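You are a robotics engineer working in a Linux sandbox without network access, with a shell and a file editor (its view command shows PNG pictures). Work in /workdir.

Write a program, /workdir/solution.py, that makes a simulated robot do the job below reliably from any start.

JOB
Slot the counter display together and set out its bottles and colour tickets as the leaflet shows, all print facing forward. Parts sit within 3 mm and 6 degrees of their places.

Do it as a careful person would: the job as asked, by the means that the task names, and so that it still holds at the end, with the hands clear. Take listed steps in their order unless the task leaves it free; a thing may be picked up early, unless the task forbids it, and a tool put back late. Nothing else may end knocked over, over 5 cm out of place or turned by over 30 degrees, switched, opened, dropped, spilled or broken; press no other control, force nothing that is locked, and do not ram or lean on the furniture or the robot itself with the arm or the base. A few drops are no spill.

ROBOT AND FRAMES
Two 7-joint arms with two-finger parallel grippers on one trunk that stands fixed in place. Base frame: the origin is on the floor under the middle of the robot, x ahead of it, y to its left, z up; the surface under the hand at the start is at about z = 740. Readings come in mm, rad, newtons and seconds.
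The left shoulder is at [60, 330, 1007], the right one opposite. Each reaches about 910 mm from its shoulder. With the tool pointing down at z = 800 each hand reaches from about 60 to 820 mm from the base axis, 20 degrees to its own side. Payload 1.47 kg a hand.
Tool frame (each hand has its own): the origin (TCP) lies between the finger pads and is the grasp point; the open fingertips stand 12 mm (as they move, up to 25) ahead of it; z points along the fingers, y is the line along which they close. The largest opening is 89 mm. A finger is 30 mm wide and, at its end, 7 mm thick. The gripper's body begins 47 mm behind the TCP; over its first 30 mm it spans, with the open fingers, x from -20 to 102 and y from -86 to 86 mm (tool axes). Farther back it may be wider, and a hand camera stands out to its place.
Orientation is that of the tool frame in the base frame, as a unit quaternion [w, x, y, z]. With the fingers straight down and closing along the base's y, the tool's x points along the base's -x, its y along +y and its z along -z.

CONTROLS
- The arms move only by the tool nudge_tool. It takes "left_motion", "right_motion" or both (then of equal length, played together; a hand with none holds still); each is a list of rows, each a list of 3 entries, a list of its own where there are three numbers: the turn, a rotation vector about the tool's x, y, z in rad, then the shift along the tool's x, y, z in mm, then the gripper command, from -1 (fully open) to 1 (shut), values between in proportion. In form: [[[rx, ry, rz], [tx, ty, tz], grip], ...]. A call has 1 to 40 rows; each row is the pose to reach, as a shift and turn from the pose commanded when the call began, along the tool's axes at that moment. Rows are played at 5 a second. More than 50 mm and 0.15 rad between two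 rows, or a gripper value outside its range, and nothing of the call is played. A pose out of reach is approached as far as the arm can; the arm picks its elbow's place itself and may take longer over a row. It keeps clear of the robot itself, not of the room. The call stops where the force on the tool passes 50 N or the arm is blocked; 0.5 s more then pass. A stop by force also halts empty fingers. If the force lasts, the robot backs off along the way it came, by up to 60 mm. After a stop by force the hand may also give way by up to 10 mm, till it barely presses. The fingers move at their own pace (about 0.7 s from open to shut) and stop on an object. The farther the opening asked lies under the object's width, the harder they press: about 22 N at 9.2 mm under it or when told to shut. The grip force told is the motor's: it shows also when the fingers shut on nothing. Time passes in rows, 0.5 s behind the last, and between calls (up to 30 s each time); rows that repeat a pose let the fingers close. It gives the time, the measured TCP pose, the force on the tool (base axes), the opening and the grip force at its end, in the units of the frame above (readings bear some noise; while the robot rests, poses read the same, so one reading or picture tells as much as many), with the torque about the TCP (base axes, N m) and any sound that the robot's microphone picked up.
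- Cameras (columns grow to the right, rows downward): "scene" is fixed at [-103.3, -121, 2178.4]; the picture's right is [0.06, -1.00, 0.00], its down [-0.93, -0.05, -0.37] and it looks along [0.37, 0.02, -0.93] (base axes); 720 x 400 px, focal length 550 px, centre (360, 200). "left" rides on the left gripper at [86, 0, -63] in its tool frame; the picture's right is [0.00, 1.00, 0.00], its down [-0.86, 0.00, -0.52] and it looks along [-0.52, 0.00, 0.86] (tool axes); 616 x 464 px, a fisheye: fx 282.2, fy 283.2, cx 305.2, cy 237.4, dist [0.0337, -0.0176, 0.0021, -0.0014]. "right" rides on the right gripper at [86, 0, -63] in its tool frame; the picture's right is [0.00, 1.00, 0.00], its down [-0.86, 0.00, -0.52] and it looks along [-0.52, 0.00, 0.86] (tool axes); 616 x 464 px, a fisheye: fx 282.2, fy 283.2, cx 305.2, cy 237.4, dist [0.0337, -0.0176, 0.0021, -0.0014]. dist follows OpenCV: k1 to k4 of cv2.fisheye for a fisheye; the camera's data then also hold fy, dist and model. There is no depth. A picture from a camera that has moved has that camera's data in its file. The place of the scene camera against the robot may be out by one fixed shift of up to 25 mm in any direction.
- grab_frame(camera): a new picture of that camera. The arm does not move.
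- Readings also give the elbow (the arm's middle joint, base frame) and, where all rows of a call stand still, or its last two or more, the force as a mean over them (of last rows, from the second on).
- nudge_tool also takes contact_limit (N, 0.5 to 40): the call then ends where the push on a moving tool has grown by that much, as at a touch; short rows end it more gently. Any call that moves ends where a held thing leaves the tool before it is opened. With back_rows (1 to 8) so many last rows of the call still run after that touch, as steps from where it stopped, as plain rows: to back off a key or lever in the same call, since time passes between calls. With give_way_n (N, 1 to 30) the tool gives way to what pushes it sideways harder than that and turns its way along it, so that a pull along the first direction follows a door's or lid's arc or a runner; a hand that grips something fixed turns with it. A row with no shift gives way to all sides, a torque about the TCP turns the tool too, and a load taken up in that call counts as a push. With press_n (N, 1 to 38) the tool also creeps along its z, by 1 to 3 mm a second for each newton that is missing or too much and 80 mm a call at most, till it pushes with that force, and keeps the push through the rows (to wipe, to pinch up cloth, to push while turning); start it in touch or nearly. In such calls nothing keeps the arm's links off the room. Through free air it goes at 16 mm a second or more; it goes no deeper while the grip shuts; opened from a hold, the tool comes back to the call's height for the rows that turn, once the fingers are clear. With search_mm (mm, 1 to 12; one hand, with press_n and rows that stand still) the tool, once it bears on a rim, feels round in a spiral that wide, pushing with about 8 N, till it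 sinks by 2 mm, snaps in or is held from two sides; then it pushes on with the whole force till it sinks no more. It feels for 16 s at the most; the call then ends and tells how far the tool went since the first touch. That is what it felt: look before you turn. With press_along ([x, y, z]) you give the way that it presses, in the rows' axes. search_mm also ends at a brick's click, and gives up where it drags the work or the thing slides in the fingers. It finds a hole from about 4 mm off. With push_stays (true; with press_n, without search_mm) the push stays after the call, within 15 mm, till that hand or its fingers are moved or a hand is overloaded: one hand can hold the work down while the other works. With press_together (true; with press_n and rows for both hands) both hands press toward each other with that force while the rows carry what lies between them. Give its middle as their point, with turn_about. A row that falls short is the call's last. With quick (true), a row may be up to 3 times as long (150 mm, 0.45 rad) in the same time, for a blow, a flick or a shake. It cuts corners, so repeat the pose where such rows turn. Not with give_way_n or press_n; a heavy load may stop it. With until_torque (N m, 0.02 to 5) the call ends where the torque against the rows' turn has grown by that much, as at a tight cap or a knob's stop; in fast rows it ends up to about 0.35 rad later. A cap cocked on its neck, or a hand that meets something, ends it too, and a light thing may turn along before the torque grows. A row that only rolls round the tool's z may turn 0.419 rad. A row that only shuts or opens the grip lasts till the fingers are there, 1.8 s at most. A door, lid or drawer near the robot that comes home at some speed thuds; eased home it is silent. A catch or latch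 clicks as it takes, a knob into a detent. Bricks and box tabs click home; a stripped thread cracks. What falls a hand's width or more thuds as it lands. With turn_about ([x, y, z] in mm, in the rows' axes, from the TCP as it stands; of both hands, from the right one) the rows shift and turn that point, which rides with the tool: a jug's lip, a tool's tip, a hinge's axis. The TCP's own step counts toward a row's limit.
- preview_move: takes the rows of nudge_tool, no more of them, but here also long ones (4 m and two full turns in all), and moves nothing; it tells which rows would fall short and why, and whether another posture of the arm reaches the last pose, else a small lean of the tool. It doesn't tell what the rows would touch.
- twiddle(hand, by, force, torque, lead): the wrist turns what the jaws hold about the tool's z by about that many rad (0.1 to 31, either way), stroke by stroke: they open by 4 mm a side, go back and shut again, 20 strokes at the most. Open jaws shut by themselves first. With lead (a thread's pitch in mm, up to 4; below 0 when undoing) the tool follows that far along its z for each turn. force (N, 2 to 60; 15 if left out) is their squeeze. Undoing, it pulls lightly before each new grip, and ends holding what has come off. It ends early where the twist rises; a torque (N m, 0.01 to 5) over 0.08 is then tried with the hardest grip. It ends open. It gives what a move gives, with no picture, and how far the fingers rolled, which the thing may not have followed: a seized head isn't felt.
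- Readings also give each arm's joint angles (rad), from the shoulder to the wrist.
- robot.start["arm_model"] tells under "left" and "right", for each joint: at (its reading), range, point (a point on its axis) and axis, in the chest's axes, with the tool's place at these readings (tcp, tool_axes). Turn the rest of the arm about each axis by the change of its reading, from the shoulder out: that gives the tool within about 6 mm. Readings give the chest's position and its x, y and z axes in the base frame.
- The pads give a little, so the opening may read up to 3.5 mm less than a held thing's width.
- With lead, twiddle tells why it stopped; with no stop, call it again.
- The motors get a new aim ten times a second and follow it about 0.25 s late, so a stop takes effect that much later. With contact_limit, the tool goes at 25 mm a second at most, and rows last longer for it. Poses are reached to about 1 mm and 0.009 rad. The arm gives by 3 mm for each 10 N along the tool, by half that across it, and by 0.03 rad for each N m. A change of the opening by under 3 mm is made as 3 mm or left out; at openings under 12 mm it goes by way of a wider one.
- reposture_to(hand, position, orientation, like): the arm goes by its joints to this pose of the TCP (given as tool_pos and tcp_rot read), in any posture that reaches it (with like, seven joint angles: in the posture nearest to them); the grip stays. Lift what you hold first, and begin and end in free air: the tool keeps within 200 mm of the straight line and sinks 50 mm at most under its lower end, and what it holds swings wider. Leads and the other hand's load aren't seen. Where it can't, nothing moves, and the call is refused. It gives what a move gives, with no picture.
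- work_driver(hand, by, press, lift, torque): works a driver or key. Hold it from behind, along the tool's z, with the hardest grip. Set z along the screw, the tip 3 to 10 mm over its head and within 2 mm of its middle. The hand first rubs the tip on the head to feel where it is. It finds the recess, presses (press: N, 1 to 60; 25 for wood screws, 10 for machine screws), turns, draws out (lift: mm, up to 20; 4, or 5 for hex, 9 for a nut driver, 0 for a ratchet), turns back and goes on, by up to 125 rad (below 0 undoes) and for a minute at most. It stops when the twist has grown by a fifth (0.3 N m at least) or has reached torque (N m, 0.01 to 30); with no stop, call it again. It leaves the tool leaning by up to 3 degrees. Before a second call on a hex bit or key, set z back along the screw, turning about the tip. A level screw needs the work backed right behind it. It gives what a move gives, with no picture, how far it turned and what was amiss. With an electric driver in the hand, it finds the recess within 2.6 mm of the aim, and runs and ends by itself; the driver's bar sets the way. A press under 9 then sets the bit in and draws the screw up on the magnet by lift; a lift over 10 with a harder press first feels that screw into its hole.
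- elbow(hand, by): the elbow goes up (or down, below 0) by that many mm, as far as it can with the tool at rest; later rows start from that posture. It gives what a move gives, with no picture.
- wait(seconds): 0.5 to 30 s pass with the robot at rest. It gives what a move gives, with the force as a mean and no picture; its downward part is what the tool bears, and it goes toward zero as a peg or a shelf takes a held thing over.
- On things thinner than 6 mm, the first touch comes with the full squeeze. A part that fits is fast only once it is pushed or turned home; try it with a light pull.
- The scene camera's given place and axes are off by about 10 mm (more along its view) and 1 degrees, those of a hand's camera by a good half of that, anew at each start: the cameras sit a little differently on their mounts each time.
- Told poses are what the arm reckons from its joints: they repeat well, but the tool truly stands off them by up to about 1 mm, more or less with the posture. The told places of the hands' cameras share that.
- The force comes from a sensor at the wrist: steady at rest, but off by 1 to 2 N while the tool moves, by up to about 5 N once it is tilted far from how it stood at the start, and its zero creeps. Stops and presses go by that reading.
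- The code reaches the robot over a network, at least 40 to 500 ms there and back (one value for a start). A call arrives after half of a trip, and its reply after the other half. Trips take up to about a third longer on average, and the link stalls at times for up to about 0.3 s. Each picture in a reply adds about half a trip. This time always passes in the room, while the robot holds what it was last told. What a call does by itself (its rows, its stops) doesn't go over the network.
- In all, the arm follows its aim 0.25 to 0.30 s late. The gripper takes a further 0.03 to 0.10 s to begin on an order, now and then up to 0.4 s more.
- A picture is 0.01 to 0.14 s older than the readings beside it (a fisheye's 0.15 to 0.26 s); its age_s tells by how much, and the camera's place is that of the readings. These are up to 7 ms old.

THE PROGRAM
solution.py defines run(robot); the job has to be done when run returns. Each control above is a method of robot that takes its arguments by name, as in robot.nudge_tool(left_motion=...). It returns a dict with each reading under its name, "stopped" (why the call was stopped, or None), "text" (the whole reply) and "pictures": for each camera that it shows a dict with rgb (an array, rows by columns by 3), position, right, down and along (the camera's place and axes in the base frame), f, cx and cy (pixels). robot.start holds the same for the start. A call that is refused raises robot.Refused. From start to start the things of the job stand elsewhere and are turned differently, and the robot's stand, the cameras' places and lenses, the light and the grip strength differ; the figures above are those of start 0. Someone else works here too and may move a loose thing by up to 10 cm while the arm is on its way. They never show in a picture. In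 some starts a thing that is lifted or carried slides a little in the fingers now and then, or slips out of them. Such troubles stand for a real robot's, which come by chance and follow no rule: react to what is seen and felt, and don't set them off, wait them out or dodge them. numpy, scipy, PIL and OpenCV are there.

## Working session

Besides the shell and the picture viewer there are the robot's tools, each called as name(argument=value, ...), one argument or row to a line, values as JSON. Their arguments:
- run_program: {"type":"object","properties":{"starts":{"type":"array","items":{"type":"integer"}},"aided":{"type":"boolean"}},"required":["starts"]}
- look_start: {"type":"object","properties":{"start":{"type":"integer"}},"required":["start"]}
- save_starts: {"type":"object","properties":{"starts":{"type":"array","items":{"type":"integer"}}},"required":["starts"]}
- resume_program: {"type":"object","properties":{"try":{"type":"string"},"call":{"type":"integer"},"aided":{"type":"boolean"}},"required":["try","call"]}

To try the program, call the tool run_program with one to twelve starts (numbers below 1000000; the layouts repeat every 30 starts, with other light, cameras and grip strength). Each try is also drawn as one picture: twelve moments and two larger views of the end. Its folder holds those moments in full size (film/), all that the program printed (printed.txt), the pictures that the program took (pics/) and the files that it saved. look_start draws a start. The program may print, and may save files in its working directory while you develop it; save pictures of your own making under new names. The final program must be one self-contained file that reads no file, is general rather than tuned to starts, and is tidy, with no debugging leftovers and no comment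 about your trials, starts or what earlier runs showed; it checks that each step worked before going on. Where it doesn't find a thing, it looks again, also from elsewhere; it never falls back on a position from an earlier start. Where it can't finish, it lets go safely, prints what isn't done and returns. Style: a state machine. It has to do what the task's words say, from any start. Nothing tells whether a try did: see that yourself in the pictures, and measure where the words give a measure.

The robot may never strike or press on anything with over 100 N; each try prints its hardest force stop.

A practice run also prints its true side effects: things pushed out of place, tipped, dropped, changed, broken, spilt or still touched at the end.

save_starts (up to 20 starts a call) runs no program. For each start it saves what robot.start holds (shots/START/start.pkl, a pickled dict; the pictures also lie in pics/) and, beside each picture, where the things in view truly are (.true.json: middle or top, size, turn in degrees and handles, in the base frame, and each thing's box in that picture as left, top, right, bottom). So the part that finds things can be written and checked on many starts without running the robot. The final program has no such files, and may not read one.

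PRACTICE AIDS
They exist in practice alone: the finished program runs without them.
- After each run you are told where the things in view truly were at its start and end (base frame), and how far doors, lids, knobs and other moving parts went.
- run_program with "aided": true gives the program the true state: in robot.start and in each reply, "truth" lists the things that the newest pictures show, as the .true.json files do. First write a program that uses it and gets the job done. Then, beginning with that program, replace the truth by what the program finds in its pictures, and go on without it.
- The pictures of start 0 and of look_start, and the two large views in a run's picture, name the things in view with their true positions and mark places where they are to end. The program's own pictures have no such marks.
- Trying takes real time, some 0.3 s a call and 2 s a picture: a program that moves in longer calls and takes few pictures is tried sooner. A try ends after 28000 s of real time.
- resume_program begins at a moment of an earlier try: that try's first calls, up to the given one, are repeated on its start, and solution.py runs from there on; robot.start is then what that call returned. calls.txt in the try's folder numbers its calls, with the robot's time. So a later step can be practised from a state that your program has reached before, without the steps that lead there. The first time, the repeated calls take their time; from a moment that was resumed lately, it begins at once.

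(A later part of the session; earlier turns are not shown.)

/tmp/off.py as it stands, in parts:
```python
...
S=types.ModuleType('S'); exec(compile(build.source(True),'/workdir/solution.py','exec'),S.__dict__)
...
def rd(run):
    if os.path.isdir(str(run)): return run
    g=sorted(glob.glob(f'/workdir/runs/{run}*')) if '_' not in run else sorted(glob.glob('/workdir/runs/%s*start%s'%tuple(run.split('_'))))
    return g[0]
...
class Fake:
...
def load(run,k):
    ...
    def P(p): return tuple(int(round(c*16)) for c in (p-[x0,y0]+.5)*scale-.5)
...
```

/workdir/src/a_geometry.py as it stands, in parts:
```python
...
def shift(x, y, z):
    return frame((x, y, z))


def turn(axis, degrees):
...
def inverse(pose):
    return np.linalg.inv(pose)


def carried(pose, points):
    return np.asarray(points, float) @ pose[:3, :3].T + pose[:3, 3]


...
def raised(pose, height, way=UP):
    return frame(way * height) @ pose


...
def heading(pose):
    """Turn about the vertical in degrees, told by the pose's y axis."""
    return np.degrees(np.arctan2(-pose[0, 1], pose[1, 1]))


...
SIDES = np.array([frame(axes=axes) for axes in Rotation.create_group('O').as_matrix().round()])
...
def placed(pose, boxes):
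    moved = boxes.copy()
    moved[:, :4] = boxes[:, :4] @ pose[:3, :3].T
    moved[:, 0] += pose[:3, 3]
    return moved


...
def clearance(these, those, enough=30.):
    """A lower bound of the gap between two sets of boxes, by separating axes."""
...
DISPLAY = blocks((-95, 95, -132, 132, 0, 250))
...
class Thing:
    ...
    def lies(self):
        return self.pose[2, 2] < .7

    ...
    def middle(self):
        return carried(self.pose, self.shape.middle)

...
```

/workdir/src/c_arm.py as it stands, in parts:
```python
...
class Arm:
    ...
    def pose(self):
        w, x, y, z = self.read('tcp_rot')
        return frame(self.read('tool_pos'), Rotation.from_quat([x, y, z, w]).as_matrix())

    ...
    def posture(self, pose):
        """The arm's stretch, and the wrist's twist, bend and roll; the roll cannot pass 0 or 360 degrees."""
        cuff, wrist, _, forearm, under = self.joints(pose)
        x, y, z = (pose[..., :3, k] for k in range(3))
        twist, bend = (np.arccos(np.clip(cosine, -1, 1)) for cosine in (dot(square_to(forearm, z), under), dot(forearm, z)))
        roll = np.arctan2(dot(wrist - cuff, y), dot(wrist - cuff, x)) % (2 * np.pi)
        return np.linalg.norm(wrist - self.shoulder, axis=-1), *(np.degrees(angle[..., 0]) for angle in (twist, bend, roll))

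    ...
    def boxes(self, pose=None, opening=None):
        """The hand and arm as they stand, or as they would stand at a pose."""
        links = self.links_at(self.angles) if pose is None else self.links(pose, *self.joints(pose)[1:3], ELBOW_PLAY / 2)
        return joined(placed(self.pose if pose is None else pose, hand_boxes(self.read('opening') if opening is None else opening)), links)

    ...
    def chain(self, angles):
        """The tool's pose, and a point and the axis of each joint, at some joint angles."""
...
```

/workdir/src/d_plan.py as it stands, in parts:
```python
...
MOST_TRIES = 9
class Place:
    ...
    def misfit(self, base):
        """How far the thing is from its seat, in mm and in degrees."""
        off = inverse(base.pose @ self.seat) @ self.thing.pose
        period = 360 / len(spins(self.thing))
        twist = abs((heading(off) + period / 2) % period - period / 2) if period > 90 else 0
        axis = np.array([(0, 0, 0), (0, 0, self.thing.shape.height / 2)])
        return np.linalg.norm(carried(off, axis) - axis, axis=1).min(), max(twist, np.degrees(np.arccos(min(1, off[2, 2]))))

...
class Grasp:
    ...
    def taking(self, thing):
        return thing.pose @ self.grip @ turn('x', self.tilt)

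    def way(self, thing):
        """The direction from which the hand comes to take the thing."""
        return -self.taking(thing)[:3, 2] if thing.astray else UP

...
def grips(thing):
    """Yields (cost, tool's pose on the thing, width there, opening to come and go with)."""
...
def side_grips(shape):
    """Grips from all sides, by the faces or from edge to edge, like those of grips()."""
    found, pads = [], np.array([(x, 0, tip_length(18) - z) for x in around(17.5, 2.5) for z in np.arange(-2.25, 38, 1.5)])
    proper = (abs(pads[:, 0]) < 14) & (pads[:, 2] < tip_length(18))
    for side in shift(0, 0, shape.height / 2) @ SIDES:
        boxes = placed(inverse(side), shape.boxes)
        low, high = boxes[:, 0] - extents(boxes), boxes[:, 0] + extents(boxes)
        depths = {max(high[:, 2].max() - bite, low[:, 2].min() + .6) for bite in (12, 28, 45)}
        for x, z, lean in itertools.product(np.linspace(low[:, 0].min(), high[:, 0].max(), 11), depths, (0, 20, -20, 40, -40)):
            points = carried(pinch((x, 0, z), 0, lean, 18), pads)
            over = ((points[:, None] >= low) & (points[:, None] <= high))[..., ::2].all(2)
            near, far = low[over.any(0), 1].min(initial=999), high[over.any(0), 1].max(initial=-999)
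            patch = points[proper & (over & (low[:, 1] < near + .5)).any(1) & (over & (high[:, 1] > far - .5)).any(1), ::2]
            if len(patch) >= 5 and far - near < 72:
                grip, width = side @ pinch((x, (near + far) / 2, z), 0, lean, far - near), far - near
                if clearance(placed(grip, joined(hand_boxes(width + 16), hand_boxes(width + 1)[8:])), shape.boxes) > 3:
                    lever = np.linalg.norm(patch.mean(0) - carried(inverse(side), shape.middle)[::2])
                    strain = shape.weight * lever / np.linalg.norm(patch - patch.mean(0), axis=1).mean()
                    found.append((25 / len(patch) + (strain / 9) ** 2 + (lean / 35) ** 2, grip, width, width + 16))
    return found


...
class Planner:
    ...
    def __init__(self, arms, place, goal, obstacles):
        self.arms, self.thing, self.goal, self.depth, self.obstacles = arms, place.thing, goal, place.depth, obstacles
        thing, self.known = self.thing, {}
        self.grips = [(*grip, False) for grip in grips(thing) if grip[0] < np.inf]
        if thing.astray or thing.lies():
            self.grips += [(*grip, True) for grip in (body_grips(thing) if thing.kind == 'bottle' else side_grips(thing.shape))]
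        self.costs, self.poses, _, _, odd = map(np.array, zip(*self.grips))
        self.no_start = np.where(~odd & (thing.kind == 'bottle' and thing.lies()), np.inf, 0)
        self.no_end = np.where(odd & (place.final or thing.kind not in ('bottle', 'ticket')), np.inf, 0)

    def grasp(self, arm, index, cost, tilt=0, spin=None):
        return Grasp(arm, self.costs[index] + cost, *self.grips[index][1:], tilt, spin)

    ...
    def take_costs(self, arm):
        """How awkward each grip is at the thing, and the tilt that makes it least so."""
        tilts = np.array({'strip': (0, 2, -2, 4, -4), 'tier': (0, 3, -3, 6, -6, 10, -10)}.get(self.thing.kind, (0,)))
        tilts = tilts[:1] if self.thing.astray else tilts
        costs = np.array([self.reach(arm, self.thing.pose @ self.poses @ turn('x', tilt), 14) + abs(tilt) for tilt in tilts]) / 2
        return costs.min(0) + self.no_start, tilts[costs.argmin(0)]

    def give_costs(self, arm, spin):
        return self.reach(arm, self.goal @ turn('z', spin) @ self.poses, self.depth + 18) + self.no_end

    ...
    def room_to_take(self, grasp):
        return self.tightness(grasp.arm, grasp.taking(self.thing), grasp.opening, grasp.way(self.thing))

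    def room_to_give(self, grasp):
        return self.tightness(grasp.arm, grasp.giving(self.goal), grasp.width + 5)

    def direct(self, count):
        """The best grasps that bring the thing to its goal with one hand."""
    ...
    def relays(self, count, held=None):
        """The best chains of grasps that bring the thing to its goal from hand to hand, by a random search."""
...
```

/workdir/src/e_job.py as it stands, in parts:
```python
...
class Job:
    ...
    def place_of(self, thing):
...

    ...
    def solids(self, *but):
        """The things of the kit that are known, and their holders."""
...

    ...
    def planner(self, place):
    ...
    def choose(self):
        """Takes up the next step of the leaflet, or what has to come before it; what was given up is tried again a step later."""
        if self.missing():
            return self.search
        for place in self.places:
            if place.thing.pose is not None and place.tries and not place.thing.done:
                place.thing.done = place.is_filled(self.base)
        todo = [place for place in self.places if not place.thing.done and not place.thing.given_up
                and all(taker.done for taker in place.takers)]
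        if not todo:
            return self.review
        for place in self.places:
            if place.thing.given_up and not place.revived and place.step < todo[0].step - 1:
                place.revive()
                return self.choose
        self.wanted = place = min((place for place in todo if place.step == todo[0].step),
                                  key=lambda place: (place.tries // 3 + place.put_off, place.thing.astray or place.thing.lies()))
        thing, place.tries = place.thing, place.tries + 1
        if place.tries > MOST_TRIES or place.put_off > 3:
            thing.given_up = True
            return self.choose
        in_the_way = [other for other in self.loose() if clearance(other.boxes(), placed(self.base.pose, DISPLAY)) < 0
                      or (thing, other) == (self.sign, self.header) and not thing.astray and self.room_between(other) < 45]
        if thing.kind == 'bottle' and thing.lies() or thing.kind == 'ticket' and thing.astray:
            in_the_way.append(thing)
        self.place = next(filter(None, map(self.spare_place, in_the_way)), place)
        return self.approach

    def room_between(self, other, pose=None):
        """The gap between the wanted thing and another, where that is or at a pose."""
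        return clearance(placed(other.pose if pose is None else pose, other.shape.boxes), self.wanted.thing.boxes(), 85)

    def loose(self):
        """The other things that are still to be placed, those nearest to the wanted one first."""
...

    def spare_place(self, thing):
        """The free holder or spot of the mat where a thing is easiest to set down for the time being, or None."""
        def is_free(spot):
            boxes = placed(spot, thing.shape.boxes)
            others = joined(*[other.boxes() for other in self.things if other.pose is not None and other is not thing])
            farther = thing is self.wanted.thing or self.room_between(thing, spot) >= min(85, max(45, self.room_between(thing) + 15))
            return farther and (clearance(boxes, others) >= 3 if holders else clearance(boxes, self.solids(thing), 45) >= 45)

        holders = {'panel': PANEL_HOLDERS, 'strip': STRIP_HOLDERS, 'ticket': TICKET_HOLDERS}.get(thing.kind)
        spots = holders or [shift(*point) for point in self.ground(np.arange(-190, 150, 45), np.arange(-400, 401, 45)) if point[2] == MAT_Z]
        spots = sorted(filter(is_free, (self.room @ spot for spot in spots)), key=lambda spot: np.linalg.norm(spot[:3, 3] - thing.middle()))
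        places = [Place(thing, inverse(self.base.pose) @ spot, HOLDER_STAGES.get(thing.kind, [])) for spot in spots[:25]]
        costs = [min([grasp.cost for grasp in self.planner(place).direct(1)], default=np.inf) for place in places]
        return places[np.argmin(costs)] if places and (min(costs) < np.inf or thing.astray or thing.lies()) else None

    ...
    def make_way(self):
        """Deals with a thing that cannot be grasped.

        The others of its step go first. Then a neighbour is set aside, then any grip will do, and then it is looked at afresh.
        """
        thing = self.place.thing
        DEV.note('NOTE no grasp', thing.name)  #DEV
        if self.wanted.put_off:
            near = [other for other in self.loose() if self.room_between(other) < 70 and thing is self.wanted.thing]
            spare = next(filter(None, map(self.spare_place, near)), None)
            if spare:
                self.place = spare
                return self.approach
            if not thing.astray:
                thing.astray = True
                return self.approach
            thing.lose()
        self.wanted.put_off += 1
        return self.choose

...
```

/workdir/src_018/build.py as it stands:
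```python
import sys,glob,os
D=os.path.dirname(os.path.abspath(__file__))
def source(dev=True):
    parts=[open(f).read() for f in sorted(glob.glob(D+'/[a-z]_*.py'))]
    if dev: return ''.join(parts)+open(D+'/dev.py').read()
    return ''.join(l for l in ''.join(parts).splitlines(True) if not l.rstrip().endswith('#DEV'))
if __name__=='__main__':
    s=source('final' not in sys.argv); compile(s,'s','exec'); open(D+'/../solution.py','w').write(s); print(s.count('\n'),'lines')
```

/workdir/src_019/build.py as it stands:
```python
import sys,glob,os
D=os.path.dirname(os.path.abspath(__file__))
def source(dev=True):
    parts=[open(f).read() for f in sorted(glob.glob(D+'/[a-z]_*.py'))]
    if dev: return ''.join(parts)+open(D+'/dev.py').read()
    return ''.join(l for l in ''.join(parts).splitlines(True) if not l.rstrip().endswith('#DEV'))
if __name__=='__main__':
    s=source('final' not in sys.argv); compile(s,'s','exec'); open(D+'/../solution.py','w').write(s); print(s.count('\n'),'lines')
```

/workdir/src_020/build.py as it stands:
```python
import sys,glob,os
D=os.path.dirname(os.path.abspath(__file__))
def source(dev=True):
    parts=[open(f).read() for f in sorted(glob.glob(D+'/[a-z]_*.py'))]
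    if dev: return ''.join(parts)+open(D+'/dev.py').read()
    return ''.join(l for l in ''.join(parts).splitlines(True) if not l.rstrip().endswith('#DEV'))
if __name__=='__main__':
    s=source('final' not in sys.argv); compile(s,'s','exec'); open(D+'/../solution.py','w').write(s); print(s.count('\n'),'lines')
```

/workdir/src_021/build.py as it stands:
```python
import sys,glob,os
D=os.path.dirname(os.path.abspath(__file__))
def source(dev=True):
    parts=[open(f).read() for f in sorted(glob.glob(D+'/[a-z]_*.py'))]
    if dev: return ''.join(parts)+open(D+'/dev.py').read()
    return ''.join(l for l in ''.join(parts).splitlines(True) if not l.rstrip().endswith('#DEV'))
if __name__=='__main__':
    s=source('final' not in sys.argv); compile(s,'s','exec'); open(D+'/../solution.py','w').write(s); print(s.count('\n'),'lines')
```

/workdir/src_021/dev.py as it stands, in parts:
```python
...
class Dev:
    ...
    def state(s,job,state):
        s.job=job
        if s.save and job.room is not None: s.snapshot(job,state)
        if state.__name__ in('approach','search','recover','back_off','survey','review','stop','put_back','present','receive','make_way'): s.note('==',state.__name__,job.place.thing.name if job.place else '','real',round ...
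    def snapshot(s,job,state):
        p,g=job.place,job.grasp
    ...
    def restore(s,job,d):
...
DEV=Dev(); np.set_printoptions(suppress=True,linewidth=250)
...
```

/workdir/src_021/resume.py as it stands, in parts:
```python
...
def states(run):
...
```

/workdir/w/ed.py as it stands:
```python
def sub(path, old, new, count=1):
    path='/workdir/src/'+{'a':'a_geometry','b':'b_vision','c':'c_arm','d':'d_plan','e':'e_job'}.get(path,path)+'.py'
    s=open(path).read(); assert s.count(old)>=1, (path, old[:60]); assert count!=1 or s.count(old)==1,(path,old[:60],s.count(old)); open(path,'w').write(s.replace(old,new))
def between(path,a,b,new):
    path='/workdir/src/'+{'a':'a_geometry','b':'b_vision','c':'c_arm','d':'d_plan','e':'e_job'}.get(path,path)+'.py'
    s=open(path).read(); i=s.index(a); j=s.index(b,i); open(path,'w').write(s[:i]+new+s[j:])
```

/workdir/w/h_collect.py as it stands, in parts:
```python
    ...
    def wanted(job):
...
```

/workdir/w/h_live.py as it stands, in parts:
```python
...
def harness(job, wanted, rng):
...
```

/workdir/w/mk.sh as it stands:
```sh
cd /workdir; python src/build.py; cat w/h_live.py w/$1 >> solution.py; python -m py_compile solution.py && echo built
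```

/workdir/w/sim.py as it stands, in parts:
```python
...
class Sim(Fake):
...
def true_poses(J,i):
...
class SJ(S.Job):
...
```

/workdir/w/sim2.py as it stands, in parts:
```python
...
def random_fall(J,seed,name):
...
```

```bash
cd /workdir/w; cat > st.py <<'E'
"""restore a job offline at a call of a run"""
from off import *
import resume,re,glob
np.set_printoptions(suppress=True,linewidth=220,precision=1)
def at(run,call,state=None):
    st=[s for s in resume.states(rd(run)) if s['calls']==call and (state is None or s['state']==state)][0]
    J,V,T,d=load(run,st['k']); S.DEV.restore(J,st)
    for arm in J.arms:
        L=[l for l in open(rd(run)+'/calls.log') if int(l.split()[0])<=call and l.split()[3]==arm.name][-1]
        a=re.findall(r'\[([^\]]*)\]',L); ang=np.array(eval(a[1])); tool=arm.chain(ang)[0]
        x,y,z,w=S.Rotation.from_matrix(tool[:3,:3]).as_quat()
        J.link.reading={**J.link.reading,arm.name+'_joint angles':ang,arm.name+'_tool_pos':eval(a[0]),arm.name+'_tcp_rot':[w,x,y,z]}
    return J
E
cat > q.py <<'E'
from st import *
J=at('021_113',564,'approach'); P=J.planner(J.place); t=J.place.thing
print(J.room[:3,3])
for arm in J.arms:
    c,_=P.take_costs(arm)
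    for k in range(16):
        g=P.grasp(arm,k,0); pose=g.taking(t); way=g.way(t)
        gaps=[round(S.clearance(arm.boxes(S.raised(pose,h,way),g.opening),P.obstacles),1) for h in (0,6,16,34)]
        print(arm.name,g.grip[:3,3],round(S.heading(g.grip)),'take',round(c[k],1),np.round(arm.posture(pose)),gaps,P.room_to_take(g),[round(P.give_costs(arm,s)[k],1) for s in (0,180)],[round(P.room_to_give(P.grasp(arm,k,0,0,s)),1) for s in (0,180)])
E
python q.py
```

```text
[682.9  94.9 766.1]
left [-18.7  78.   29.8] 90 take inf [314. 175.  12.  82.] [-1.7, 3.6, 12.4, 28.4] inf [np.float64(0.0), np.float64(inf)] [9.9, inf]
left [-18.7  78.   29.8] -90 take inf [314. 175.  12. 262.] [-1.7, 3.6, 12.4, 28.4] inf [np.float64(0.0), np.float64(inf)] [9.9, inf]
left [-18.7  26.   29.8] 90 take inf [315. 174.  12. 101.] [-1.6, 3.7, 12.5, 28.4] inf [np.float64(0.0), np.float64(inf)] [9.6, inf]
left [-18.7  26.   29.8] -90 take inf [315. 174.  12. 281.] [-1.6, 3.7, 12.5, 28.4] inf [np.float64(0.0), np.float64(inf)] [9.6, inf]
left [-18.7 -26.   29.8] 90 take inf [323. 159.  11. 117.] [-5.4, -6.2, -6.2, -0.6] inf [np.float64(0.9), np.float64(4.2)] [9.4, inf]
left [-18.7 -26.   29.8] -90 take inf [323. 159.  11. 297.] [-5.4, -6.2, -6.2, -0.6] inf [np.float64(0.9), np.float64(4.2)] [9.4, inf]
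left [-18.7 -78.   29.8] 90 take inf [338. 138.  10. 130.] [-6.0, -6.0, -6.0, -2.0] inf [np.float64(inf), np.float64(1.5)] [9.2, inf]
left [-18.7 -78.   29.8] -90 take inf [338. 138.  10. 310.] [-6.0, -6.0, -6.0, -2.0] inf [np.float64(inf), np.float64(1.5)] [9.2, inf]
left [18.7 78.  29.8] 90 take inf [345. 167.   6.  87.] [15.9, 21.2, 30.0, 30.0] inf [np.float64(1.5), np.float64(inf)] [inf, 9.2]
left [18.7 78.  29.8] -90 take inf [345. 167.   6. 267.] [15.9, 21.2, 30.0, 30.0] inf [np.float64(1.5), np.float64(inf)] [inf, 9.2]
left [18.7 26.  29.8] 90 take inf [345. 163.   7.  94.] [15.9, 21.2, 23.9, 30.0] inf [np.float64(4.2), np.float64(0.9)] [inf, 9.4]
left [18.7 26.  29.8] -90 take inf [345. 163.   7. 274.] [15.9, 21.2, 23.9, 30.0] inf [np.float64(4.2), np.float64(0.9)] [inf, 9.4]
left [ 18.7 -26.   29.8] 90 take inf [352. 136.   7. 103.] [5.7, 9.3, 13.9, 22.4] inf [np.float64(inf), np.float64(0.0)] [inf, 9.6]
left [ 18.7 -26.   29.8] -90 take inf [352. 136.   7. 283.] [5.7, 9.3, 13.9, 22.4] inf [np.float64(inf), np.float64(0.0)] [inf, 9.6]
left [ 18.7 -78.   29.8] 90 take inf [365. 112.   8. 117.] [9.2, 12.0, 21.5, 28.0] inf [np.float64(inf), np.float64(0.0)] [inf, 9.9]
left [ 18.7 -78.   29.8] -90 take inf [365. 112.   8. 297.] [9.2, 12.0, 21.5, 28.0] inf [np.float64(inf), np.float64(0.0)] [inf, 9.9]
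right [-18.7  78.   29.8] 90 take inf [683.  27.  65.  18.] [-1.7, 3.6, 12.4, 28.4] inf [np.float64(inf), np.float64(inf)] [inf, inf]
right [-18.7  78.   29.8] -90 take inf [683.  27.  65. 198.] [-1.7, 3.6, 12.4, 28.4] inf [np.float64(inf), np.float64(inf)] [inf, inf]
right [-18.7  26.   29.8] 90 take 5.1 [638.  30.  55.  15.] [-1.6, 3.7, 12.5, 28.4] inf [np.float64(inf), np.float64(inf)] [inf, inf]
right [-18.7  26.   29.8] -90 take 3.5 [638.  30.  55. 195.] [-1.6, 3.7, 12.5, 28.4] inf [np.float64(inf), np.float64(inf)] [inf, inf]
right [-18.7 -26.   29.8] 90 take inf [595.  35.  44.   9.] [-5.4, -6.2, -6.2, -0.6] inf [np.float64(inf), np.float64(inf)] [9.4, inf]
right [-18.7 -26.   29.8] -90 take 1.4 [595.  35.  44. 189.] [-5.4, -6.2, -6.2, -0.6] inf [np.float64(inf), np.float64(inf)] [9.4, inf]
right [-18.7 -78.   29.8] 90 take inf [554.  40.  37.   6.] [-6.0, -6.0, -6.0, -2.0] inf [np.float64(inf), np.float64(inf)] [9.2, inf]
right [-18.7 -78.   29.8] -90 take 0.8 [554.  40.  37. 186.] [-6.0, -6.0, -6.0, -2.0] inf [np.float64(inf), np.float64(inf)] [9.2, inf]
right [18.7 78.  29.8] 90 take inf [698.  27.  65.  20.] [15.9, 21.2, 30.0, 30.0] inf [np.float64(inf), np.float64(inf)] [inf, 9.2]
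right [18.7 78.  29.8] -90 take inf [698.  27.  65. 200.] [15.9, 21.2, 30.0, 30.0] 1.0870925060167107 [np.float64(inf), np.float64(inf)] [inf, 9.2]
right [18.7 26.  29.8] 90 take inf [653.  26.  64.  22.] [15.9, 21.2, 23.9, 30.0] 0.0 [np.float64(inf), np.float64(inf)] [inf, 9.4]
right [18.7 26.  29.8] -90 take inf [653.  26.  64. 202.] [15.9, 21.2, 23.9, 30.0] 1.227895294533805 [np.float64(inf), np.float64(inf)] [inf, 9.4]
right [ 18.7 -26.   29.8] 90 take 2.9 [611.  32.  47.  15.] [5.7, 9.3, 13.9, 22.4] 0.0 [np.float64(inf), np.float64(inf)] [inf, inf]
right [ 18.7 -26.   29.8] -90 take 1.4 [611.  32.  47. 195.] [5.7, 9.3, 13.9, 22.4] 0.0 [np.float64(inf), np.float64(inf)] [inf, inf]
right [ 18.7 -78.   29.8] 90 take inf [571.  36.  39.  12.] [9.2, 12.0, 21.5, 28.0] inf [np.float64(inf), np.float64(inf)] [inf, inf]
right [ 18.7 -78.   29.8] -90 take 0.8 [571.  36.  39. 192.] [9.2, 12.0, 21.5, 28.0] 0.0 [np.float64(inf), np.float64(inf)] [inf, inf]
```

```bash
cd /workdir/w; cat > e.py <<'E'
from ed import *
sub('d','''    """Grips from all sides, by the faces or from edge to edge, like those of grips()."""''',
 '''    """Grips from all sides, by the faces or from edge to edge, like those of grips(); across the edges also aslant."""''')
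sub('d','''    for side in shift(0, 0, shape.height / 2) @ SIDES:
        boxes = placed(inverse(side), shape.boxes)
''','''    flats = SIDES[abs(SIDES[:, shape.half.argmin(), 2]) > .5]
    for side, slant in [*itertools.product(SIDES, [0]), *itertools.product(flats, (-24, 24))]:
        side = shift(0, 0, shape.height / 2) @ side @ turn('x', slant)
        boxes = placed(inverse(side), shape.boxes)
''')
sub('d','''for bite in (12, 28, 45)}''','''for bite in ((99,) if slant else (12, 28, 45))}''')
sub('d','''(lean / 35) ** 2, grip, width, width + 16))''','''(lean / 35) ** 2 + abs(slant) / 4, grip, width, width + 16))''')
sub('d','''thing.kind not in ('bottle', 'ticket')), np.inf, 0)''','''thing.kind in ('panel', 'strip')), np.inf, 0)''')
between('e','''        self.wanted = place = min((place''','''    def room_between''','''        strewn = [place.thing for place in self.places if place.thing.pose is not None and place.misfit(self.base)[0] > 20
                  and clearance(place.thing.boxes(), placed(self.base.pose, DISPLAY)) < 0]
        self.wanted = place = min((place for place in todo if place.step == todo[0].step), key=lambda place: (
            place.tries // 3 + place.put_off, place.thing not in strewn, place.thing.astray or place.thing.lies()))
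        thing, place.tries = place.thing, place.tries + 1
        if place.tries > MOST_TRIES or place.put_off > 3:
            thing.given_up = True
            return self.choose
        first = [(other, 0) for other in self.loose() if other in strewn]
        if thing is self.sign and not thing.astray and self.header in self.loose() and self.room_between(self.header) < 45:
            first.append((self.header, 45))
        if thing.kind == 'bottle' and thing.lies() or thing.astray and (thing.kind == 'ticket') != place.put_off % 2:
            first.append((thing, -np.inf))
        self.place = next(filter(None, itertools.starmap(self.spare_place, first)), place)
        return self.approach

''')
sub('e','''    def spare_place(self, thing):
        """The free holder or spot of the mat where a thing is easiest to set down for the time being, or None."""''','''    def spare_place(self, thing, distance):
        """The free holder or spot of the mat, some distance from the wanted thing, where a thing is easiest to set down; or None."""''')
sub('e','''            farther = thing is self.wanted.thing or self.room_between(thing, spot) >= min(85, max(45, self.room_between(thing) + 15))
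            return farther and (clearance(boxes, others) >= 3 if holders else clearance(boxes, self.solids(thing), 45) >= 45)
''','''            roomy = clearance(boxes, others) >= 3 if holders else clearance(boxes, self.solids(thing), 45) >= 45
            return roomy and self.room_between(thing, spot) >= distance
''')
sub('e','''            near = [other for other in self.loose() if self.room_between(other) < 70 and thing is self.wanted.thing]
            spare = next(filter(None, map(self.spare_place, near)), None)
''','''            near = [(other, max(45, self.room_between(other) + 15)) for other in self.loose() if self.room_between(other) < 70]
            spare = self.place is self.wanted and next(filter(None, itertools.starmap(self.spare_place, near)), None)
''')
E
python e.py; cat > q.py <<'E'
from st import *
import time
for run,call in (('021_113',564),('021_114',834)):
    J=at(run,call,'approach'); t=J.place.thing; t0=time.time()
    print(len(S.side_grips(t.shape)),time.time()-t0)
    for place in (J.place,J.spare_place(t,-np.inf)):
        if place is None: print('no spare'); continue
        P=J.planner(place); print(t.name,place.seat[:3,3],[(g.arm.name,round(g.cost,1),g.odd,round(g.width)) for g in P.direct(6)]); P.relays(4); print(time.time()-t0)
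E
python q.py
```

```text
2488 0.8251001834869385
gold tier [31.5  0.  70. ] []
relay [np.float64(23.0), np.float64(24.9), np.float64(26.2), np.float64(26.6)] l(6.6) w51 [ 5. 29. 16.] z[-0.4 -0.3 -0.9]; r(3.1) w50 [  0. 105.  11.] z[ 0.  -0.9 -0.3]; l(0.3) w13 [-19.  26.  30.] z[ 0.  0. -1.];
11.239448070526123
gold tier [-100.  320.  -18.] [('left', np.float64(18.5), True, 51), ('left', np.float64(18.5), True, 51), ('left', np.float64(18.9), True, 51), ('left', np.float64(18.9), True, 51), ('left', np.float64(19.6), True, 51), ('left', np.float64(19.6), True, 51)]
relay [np.float64(17.9), np.float64(18.0), np.float64(18.2), np.float64(19.5)] r(1.6) w13 [ 19. -26.  30.] z[ 0.  0. -1.]; l(4.0) w50 [  0. 106.   8.] z[ 0.  -0.8 -0.6];
14.297476291656494
2344 1.1308507919311523
rear rail [48.5  0.  38. ] []
relay [np.float64(11.7), np.float64(13.4), np.float64(14.4), np.float64(15.9)] l(8.4) w31 [ -19. -129.   24.] z[ 0.9  0.3 -0.4]; r(1.5) w4 [  0. -28.  37.] z[-0.  -0.2 -1. ];
6.542574405670166
rear rail [-18.4 290.  -18. ] []
relay [np.float64(15.2), np.float64(16.6), np.float64(17.2), np.float64(17.3)] r(8.5) w31 [-16. 124.  23.] z[ 0.9  0.  -0.4]; l(2.3) w4 [ -0. -47.  37.] z[ 0.   0.2 -1. ];
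10.615120649337769
```

```bash
cd /workdir/w; cat > e.py <<'E'
from ed import *
sub('d','''(strain / 9) ** 2 + (lean''','''(strain / (3 if slant else 9)) ** 2 + (lean''')
sub('e','''        if thing.kind == 'bottle' and thing.lies() or thing.astray and (thing.kind == 'ticket') != place.put_off % 2:
''','''        if thing.kind == 'bottle' and thing.lies() or thing.astray and place.put_off % 2 == (thing.kind != 'ticket'):
''')
sub('dev',"""'real',round(time.time()-s.t0))
DEV""","""'real',round(time.time()-s.t0),'MB',__import__('resource').getrusage(0).ru_maxrss//1024)
DEV""")
E
python e.py; cat two.sh all.sh; sed -n 1,200p sim2.py | head -60
```

```text
cd /workdir/w; export OMP_NUM_THREADS=1 OPENBLAS_NUM_THREADS=1; P=$1; shift
echo "$@" | tr ' ' '\n' | xargs -P2 -I{} sh -c "timeout 140 python $P {} > '/tmp/two_{}.txt' 2>&1"
for i in "$@"; do cat /tmp/two_$i.txt | cut -c1-220 | tail -${T:-4}; done
cd /workdir/w; export OMP_NUM_THREADS=1 OPENBLAS_NUM_THREADS=1
L="${@:-$(seq 0 29)}"
echo $L | tr ' ' '\n' | xargs -P2 -I{} sh -c 'timeout 500 python sim.py {} > /tmp/sim_{}.txt 2>&1'
for i in $L; do cat /tmp/sim_$i.txt | cut -c1-330; done
"""python sim2.py [v] cNN (dump case) | rNN[:name] (random fall)"""
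from sim import *
import fall
def random_fall(J,seed,name):
    rng=np.random.default_rng(seed); t=J.things[rng.integers(18)] if not name else rng.choice([t for t in J.things if name in t.name])
    home=t.middle()
    for p in J.places[:J.things.index(t)]: p.thing.pose=p.goal(J.base); p.thing.done=True; p.tries=1
    if t is J.sign: J.header.pose=J.room@S.STRIP_HOLDERS[0]
    goal=J.place_of(t).goal(J.base)[:3,3]; t.pose=None
    rests={'panel':[S.turn('x',90),S.turn('x',-90)],'strip':[S.turn('y',90),S.turn('y',-90)],'tier':[S.turn('y',180),S.turn('y',90),S.turn('y',180)],'bottle':[S.turn('y',90)],
           'ticket':[S.turn('y',90),S.turn('y',-90),S.turn('x',90),S.turn('x',-90),S.turn('x',180)]}[t.kind]
    for _ in range(3000):
        s=rng.uniform(); c=home*s+goal*(1-s)+rng.normal(0,45,3); yaw=rng.uniform(0,360) if t.kind in('bottle','ticket') else rng.normal(0,20)
        P=S.frame(c)@S.turn('z',yaw)@rests[rng.integers(len(rests))]@S.frame(-t.shape.middle); b=S.placed(P,t.shape.boxes)
        loc=S.carried(S.inverse(J.room),c); fl=J.floored(loc[None])[0,2]+J.room[2,3]
        P=S.raised(P,fl-((b[:,0,2]-S.extents(b)[:,2]).min() if t.kind!='bottle' else c[2]-t.diameter/2)+.01)
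        if loc[0]>-230 and S.clearance(S.placed(P,S.grown(t.shape.boxes,-1.5)),J.obstacles() if 0 else S.joined(J.solids(t),S.placed(J.room,S.joined(S.MAT,S.LEAFLET))))>0: t.pose=P; return t
    return None
def case(arg,verbose):
    n,_,name=arg[1:].partition(':'); n=int(n); rob=Sim(n%30); J=SJ(rob); rob.J=J; D=S.DEV; log=[]
    if arg[0]=='c':
        run,k=fall.cases()[n]; d=pickle.load(open(glob.glob(rd(run)+f'/f{k:03d}_*.pkl')[0],'rb'))
        for t in [J.base,*J.things]: t.pose=d['poses'][t.name]
        J.room=J.base.pose; t=[t for t in J.things if t.name==d['things'][0]][0]; t.pose,t.astray=pickle.load(open(f'/tmp/v2_{n}.pkl','rb'))
        if not t.astray: return
        for p in J.places[:J.things.index(t)]: p.thing.pose=p.goal(J.base); p.thing.done=True; p.tries=1
        for o in J.things:
            if o.pose is None: o.given_up=True
    else:
        J.room,P=true_poses(J,n%30); J.base.pose=J.room
        for t in J.things: t.pose=P[t.name]
        t=random_fall(J,n,name)
        if t is None: print(arg,'no place'); return
        t.astray=True
    J.truth=(J.room,{}); where=D.where(J,t); J.place_of(t).tries=1; t.vouched=True
    for n_ in('call','views','fitted','lowered','calibrated','found','finish','dump'): setattr(D,n_,lambda *a,**k:None)
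    steps=[]
    def state(job,st):
        rob.state=st.__name__; steps.append(rob.state)
        if t.done or t.given_up or len(steps)>70: raise StopIteration
    def note(*a):
        if verbose or a[0] in('TROUBLE','NOTE back off','NOTE no relay'):
            l=' '.join(str(x) for x in a).replace('np.float64','')
            if l not in log or verbose: log.append(l); print('    ',l,f'[{rob.state}]',flush=True)
    D.state=state; D.note=note; S.print=lambda *a:None; t0=time.time(); rob.state=''
    for arm in J.arms: arm.asked_opening=30; arm.straighten(arm.rest)
    rob.worst={}
    try: J.run(J.choose)
    except StopIteration: pass
    print(arg,'OK ' if t.done else 'FAIL',t.name,J.room[:2,3].round(),where,'takes',steps.count('take'),'handovers',steps.count('receive'),'troubles',J.troubles,'cpu',round(time.time()-t0),{k:(v[0],v[1][0],v[3]) for k,v in rob.worst.items() if v[0]<8},flush=True)
if __name__=='__main__':
    for a in sys.argv[1:]:
        if a!='v': case(a,'v' in sys.argv)
```

```bash
cd /workdir/w; bash all.sh 0 3 5 8; T=2 bash two.sh sim2.py r1:rail r2:tier r3:ticket r4:bottle r5:panel r6:sign r7:ticket r8:bottle r9:tier r10:rail r11:ticket r12:bottle
```

```text
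L0 [532.  -5.] undone [] troubles 0 clock 1358 cpu 30 sw 65 49 (9, 1) {}
   plan cream tier 0 9.4 left [-16.  26.  30.] 89 -90 17.0  lean 0 6
L3 [632. 145.] undone [] troubles 0 clock 1401 cpu 33 sw 55 33 (10, 1) {}
   plan header sign 0 19.8 left [  0.  96. 127.] 94 90 4  lean 72 4
L5 [682.  95.] undone [] troubles 0 clock 1395 cpu 38 sw 54 28 (15, 2) {}
   plan right side panel 0 10.5 left [-12.   0.  87.] 180 180 6  lean 40 0
   plan small blue bottle 0 12.7 right [-17.   0.  36.] -180 -45 32 odd lean 73 0
L8 [632. 145.] undone [] troubles 0 clock 1487 cpu 60 sw 55 30 (12, 1) {'wall': (6, 'right', '', 'raise_arms')}
r1:rail OK  middle rail [682.  95.] [-31.6   7.2   2. ] r[ 26.1  87.2 -26.1]  takes 4 handovers 1 troubles 0 cpu 21 {}
r2:tier OK  gold tier [682.  -5.] [-178.   322.2   -6. ] r[ 50.8 172.7  -0. ]  takes 1 handovers 2 troubles 0 cpu 49 {}
r3:ticket OK  black ticket [632. 145.] [-68.7 -68.9   1.5] r[-114.    24.3  114. ]  takes 2 handovers 1 troubles 0 cpu 19 {}
r4:bottle OK  small blue bottle [532.  95.] [-125.6 -180.1   -2. ] r[ 27.6  86.9 -27.6]  takes 4 handovers 0 troubles 0 cpu 11 {}
r5:panel OK  right side panel [682.  95.] [ -28.1 -170.9    3. ] r[-89.9  -4.3   4.3]  takes 1 handovers 1 troubles 0 cpu 9 {}
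r6:sign OK  front sign [582. 145.] [146.  226.9 -16. ] r[ 11.1 -89.5  11.1]  takes 1 handovers 1 troubles 0 cpu 15 {}
r7:ticket OK  black ticket [482.  95.] [-88.3 -95.5  17. ] r[-87.8  23.4 -23.4]  takes 2 handovers 1 troubles 0 cpu 30 {'arms': (6, 'l', 'receive')}
r8:bottle OK  small blue bottle [632. 145.] [ -55.2 -533.2  -10. ] r[-104.6   37.3  104.6]  takes 4 handovers 0 troubles 0 cpu 17 {}
r9:tier OK  cream tier [482. -55.] [-65.  231.8  -6. ] r[ 62.5 168.8  -0. ]  takes 1 handovers 1 troubles 0 cpu 11 {}
r10:rail OK  rear rail [632. 145.] [107.3 163.8 -16. ] r[ 0.3 90.  -0.3]  takes 3 handovers 1 troubles 0 cpu 12 {}
r11:ticket OK  amber ticket [532. 145.] [-81.4   7.1   1.5] r[ 20.3  88.3 -20.3]  takes 2 handovers 1 troubles 0 cpu 16 {}
     NOTE no relay [approach]
```

```bash
cd /workdir/w; export OMP_NUM_THREADS=1; (timeout 200 python sim2.py v r12:bottle > /tmp/a.txt 2>&1 &  timeout 200 python sim2.py v r1:rail r4:bottle > /tmp/b.txt 2>&1; wait); grep -v "closed\|misfit\|floor" /tmp/a.txt | cut -c1-200 | head -40; grep -v "closed\|misfit\|floor" /tmp/b.txt | cut -c1-200
```

```text
     NOTE no relay [approach]
     NOTE no grasp small amber bottle [make_way]
     NOTE no relay [approach]
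     NOTE no grasp small amber bottle [make_way]
     NOTE no relay [approach]
     NOTE no grasp small amber bottle [make_way]
     NOTE no relay [approach]
     NOTE no grasp small amber bottle [make_way]
     plan rear rail 0 2.4 left [ 0.  5. 34.] 90 90 4  lean 20 0 [approach]
     plan header sign 0 1.8 left [ -0.  -2. 132.] 90 90 4  lean 10 0 [approach]
     plan front sign 0 0.2 left [ 0.  0. 37.] 90 90 4  lean 0 0 [approach]
     relay [(6.1), (6.1), (6.2), (6.2), (6.3), (6.3)] r(1.3) w32 [-23. -74.  16.] z[1. 0. 0.]; l(2.1) w4 [-0. -2. 45.] z[ 0.   0.2 -1. ]; [approach]
     plan middle rail 0 1.3 right [-23. -74.  16.] -123 False 32.0 odd lean 120 0 [approach]
     relay [(4.8), (4.8), (4.8), (4.8), (4.9), (4.9)] r(0.0) w32 [-23. -74.  16.] z[1. 0. 0.]; l(2.1) w4 [-0. -2. 45.] z[ 0.   0.2 -1. ]; [present]
     relay [(2.8), (2.8), (2.8), (2.8), (2.9), (2.9)] r(0.0) w32 [-23. -74.  16.] z[1. 0. 0.]; l(2.1) w4 [-0. -2. 45.] z[ 0.   0.2 -1. ]; [receive]
     received False ((0.0904521645017311), (0.004741466055894254)) 4 4 [0, 0, 0] [receive]
r1:rail OK  middle rail [682.  95.] [-31.6   7.2   2. ] r[ 26.1  87.2 -26.1]  takes 4 handovers 1 troubles 0 cpu 21 {}
     plan small white bottle 0 0.2 left [ -2.   1. 113.] 150 150 26.4  lean 12 0 [approach]
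     plan small black bottle 0 0.3 right [ -1.   5. 114.] 105 135 26.4  lean 22 0 [approach]
     plan small blue bottle 0 1.3 right [-17.   0.  85.] -35 -45 32 odd lean 45 0 [approach]
     plan small blue bottle 3 0.3 left [ -3.  -1. 113.] 150 165 26.4  lean 12 0 [approach]
r4:bottle OK  small blue bottle [532.  95.] [-125.6 -180.1   -2. ] r[ 27.6  86.9 -27.6]  takes 4 handovers 0 troubles 0 cpu 11 {}
```

```bash
cd /workdir/w; sed -i 's/^    J.truth=(J.room,{}); where=D.where(J,t);/    J.truth=(J.room,{}); where=D.where(J,t); verbose and print(J.room[:3,3],t.name,where,S.carried(S.inverse(J.room),t.middle()),flush=True);/' sim2.py; timeout 10 python sim2.py v r12:bottle; T=1 bash two.sh sim2.py r13:bottle r14:bottle r15:bottle r16:bottle r17:bottle r18:bottle r19:bottle r20:bottle r21:ticket r22:ticket r23:ticket r24:ticket
```

```text
[532.  -5. 766.] small amber bottle [-95.3   0.4  16. ] r[-64.1  72.5  64.1]  [-89.33043886  49.03910309  16.01      ]
r13:bottle OK  small black bottle [632.  45.] [ -51.7 -357.2   -2. ] r[ 15.1  89.1 -15.1]  takes 2 handovers 0 troubles 0 cpu 8 {}
KeyError: 'tall blue bottle'
r15:bottle OK  small black bottle [582.  95.] [-187.5 -239.    -2. ] r[-41.1  83.   41.1]  takes 2 handovers 0 troubles 0 cpu 42 {}
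r16:bottle OK  small amber bottle [682.  -5.] [-126.4 -135.3   16. ] r[ 4.2 89.9 -4.2]  takes 2 handovers 0 troubles 0 cpu 25 {'arms': (-8, 'r', 'withdraw')}
     NOTE no relay [approach]
r18:bottle OK  small black bottle [632. 145.] [ -57.5 -179.    -2. ] r[ 114.6   23.3 -114.6]  takes 2 handovers 0 troubles 0 cpu 9 {}
r19:bottle OK  small amber bottle [532.  45.] [-113.4 -121.6   16. ] r[ 19.2  88.5 -19.2]  takes 2 handovers 0 troubles 0 cpu 39 {}
r20:bottle OK  small black bottle [582.  -5.] [ -91.5 -227.1   -2. ] r[-121.2   12.2  121.2]  takes 2 handovers 0 troubles 0 cpu 37 {}
r21:ticket OK  blue ticket [632.  95.] [-212.6  128.4   -1. ] r[-89.9   5.4  -5.4]  takes 4 handovers 0 troubles 0 cpu 12 {}
r22:ticket OK  black ticket [582.  -5.] [-74.1   0.8  17. ] r[-78.7 -52.   52. ]  takes 2 handovers 0 troubles 0 cpu 5 {}
r23:ticket OK  amber ticket [682.  95.] [-148.4 -147.6   -1. ] r[-83.   41.2 -41.2]  takes 5 handovers 0 troubles 0 cpu 14 {}
r24:ticket OK  blue ticket [532.  -5.] [-133.2  -22.5   -1. ] r[-62.3  79.2 -79.2]  takes 4 handovers 1 troubles 0 cpu 36 {'arms': (6, 'l', 'receive')}
```

```bash
cd /workdir/w; for r in r14 r17; do timeout 8 python sim2.py v $r:bottle | head -1; done; cat > q.py <<'E'
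from sim2 import *
import time,collections
def make(n,name):
    rob=Sim(n%30); J=SJ(rob); rob.J=J; J.room,P=true_poses(J,n%30); J.base.pose=J.room
    for t in J.things: t.pose=P[t.name]
    t=random_fall(J,n,name); t.astray=True; J.wanted=J.place_of(t); return J,t
if __name__=='__main__':
  np.set_printoptions(suppress=True,linewidth=220,precision=1)
  for n in map(int,sys.argv[2:]):
    J,t=make(n,sys.argv[1]); t0=time.time(); P=J.planner(J.wanted); res=[]
    for arm in J.arms:
        c=P.take_costs(arm)[0]; ok=[(round(c[k]+P.costs[k]+P.room_to_take(P.grasp(arm,k,0)),1),k) for k in np.nonzero(c<np.inf)[0]]
        res.append((len(ok),sum(o[0]<np.inf for o in ok),min(ok)[0] if ok else None))
    print(n,t.name,J.room[:2,3],S.carried(S.inverse(J.room),t.middle()),t.pose[:3,2],res,round(time.time()-t0))
E
python q.py bottle 12 14 17 15 16 19 20
```

```text
[582.  45. 766.] tall blue bottle [  40.5 -243.     0.5] r[ 117.9   18.1 -117.9]  [ -15.30411164 -260.4697958     0.51      ]
[532.  95. 766.] small blue bottle [ -97.8 -148.7   16. ] r[-70.4  68.6  70.4]  [-99.01459716 -99.73624701  16.01      ]
12 small amber bottle [532.  -5.] [-89.3  49.   16. ] [0.1 1.  0. ] [(90, np.int64(0), np.float64(inf)), (82, np.int64(0), np.float64(inf))] 1
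14 tall blue bottle [582.  45.] [ -15.3 -260.5    0.5] [-1.  -0.3  0. ] [(25, np.int64(10), np.float64(4.5)), (65, np.int64(9), np.float64(2.5))] 0
17 small blue bottle [532.  95.] [-99.  -99.7  16. ] [-0.  1.  0.] [(90, np.int64(0), np.float64(inf)), (82, np.int64(0), np.float64(inf))] 1
15 small black bottle [582.  95.] [-157.7 -200.1   -2. ] [0.6 0.8 0. ] [(52, np.int64(24), np.float64(1.7)), (105, np.int64(15), np.float64(2.1))] 1
16 small amber bottle [682.  -5.] [ -77.7 -139.9   16. ] [ 1.  -0.1  0. ] [(32, np.int64(4), np.float64(3.6)), (76, np.int64(9), np.float64(3.8))] 0
19 small amber bottle [532.  45.] [ -68.9 -141.9   16. ] [ 0.9 -0.4  0. ] [(70, np.int64(0), np.float64(inf)), (86, np.int64(4), np.float64(10.5))] 1
20 small black bottle [582.  -5.] [-139.5 -217.3   -2. ] [-1.   0.2  0. ] [(46, np.int64(5), np.float64(3.4)), (87, np.int64(18), np.float64(2.6))] 1Traceback (most recent call last):
  File "/workdir/w/sim2.py", line 53, in <module>
    if a!='v': case(a,'v' in sys.argv)
               ~~~~^^^^^^^^^^^^^^^^^^^
  File "/workdir/w/sim2.py", line 48, in case
    try: J.run(J.choose)
         ~~~~~^^^^^^^^^^
  File "/workdir/solution.py", line 1418, in run
    return self.right if arm is self.left else self.left
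                    ^^^^^^^
  File "/workdir/solution.py", line 1894, in approach
    if self.missing() or apart(thing.pose, before)[0] > 8 or self.place.final and self.place.is_filled(self.base):
            ^^^^^^^^^^^^^^^^^^^^^^^^^^^^^^^^^^^
  File "/workdir/solution.py", line 2309, in plan
    DEV=Dev(); np.set_printoptions(suppress=True,linewidth=250)
                               ~~~^^^^^^^^^^^^^^^^^^^^^^^^^^^^^
  File "/workdir/w/sim2.py", line 44, in note
    if l not in log or verbose: log.append(l); print('    ',l,f'[{rob.state}]',flush=True)
                                               ~~~~~^^^^^^^^^^^^^^^^^^^^^^^^^^^^^^^^^^^^^^
BrokenPipeError: [Errno 32] Broken pipe
Exception ignored on flushing sys.stdout:
BrokenPipeError: [Errno 32] Broken pipe
```

```bash
cd /workdir; cat > w/h3.py <<'E'
def setup(job,rng):
    odds={'bottle':.35,'ticket':.5}
    harness(job,lambda j:rng.random()<odds.get(j.place.thing.kind,0),rng)
    choose=job.choose
    def limited():
        if DEV.clock>4000: return job.stop
        return choose()
    limited.__name__='choose'; job.choose=limited; job.review=job.stop
E
bash w/mk.sh h3.py; cp -r src src_022
```

```text
2330 lines
built
```

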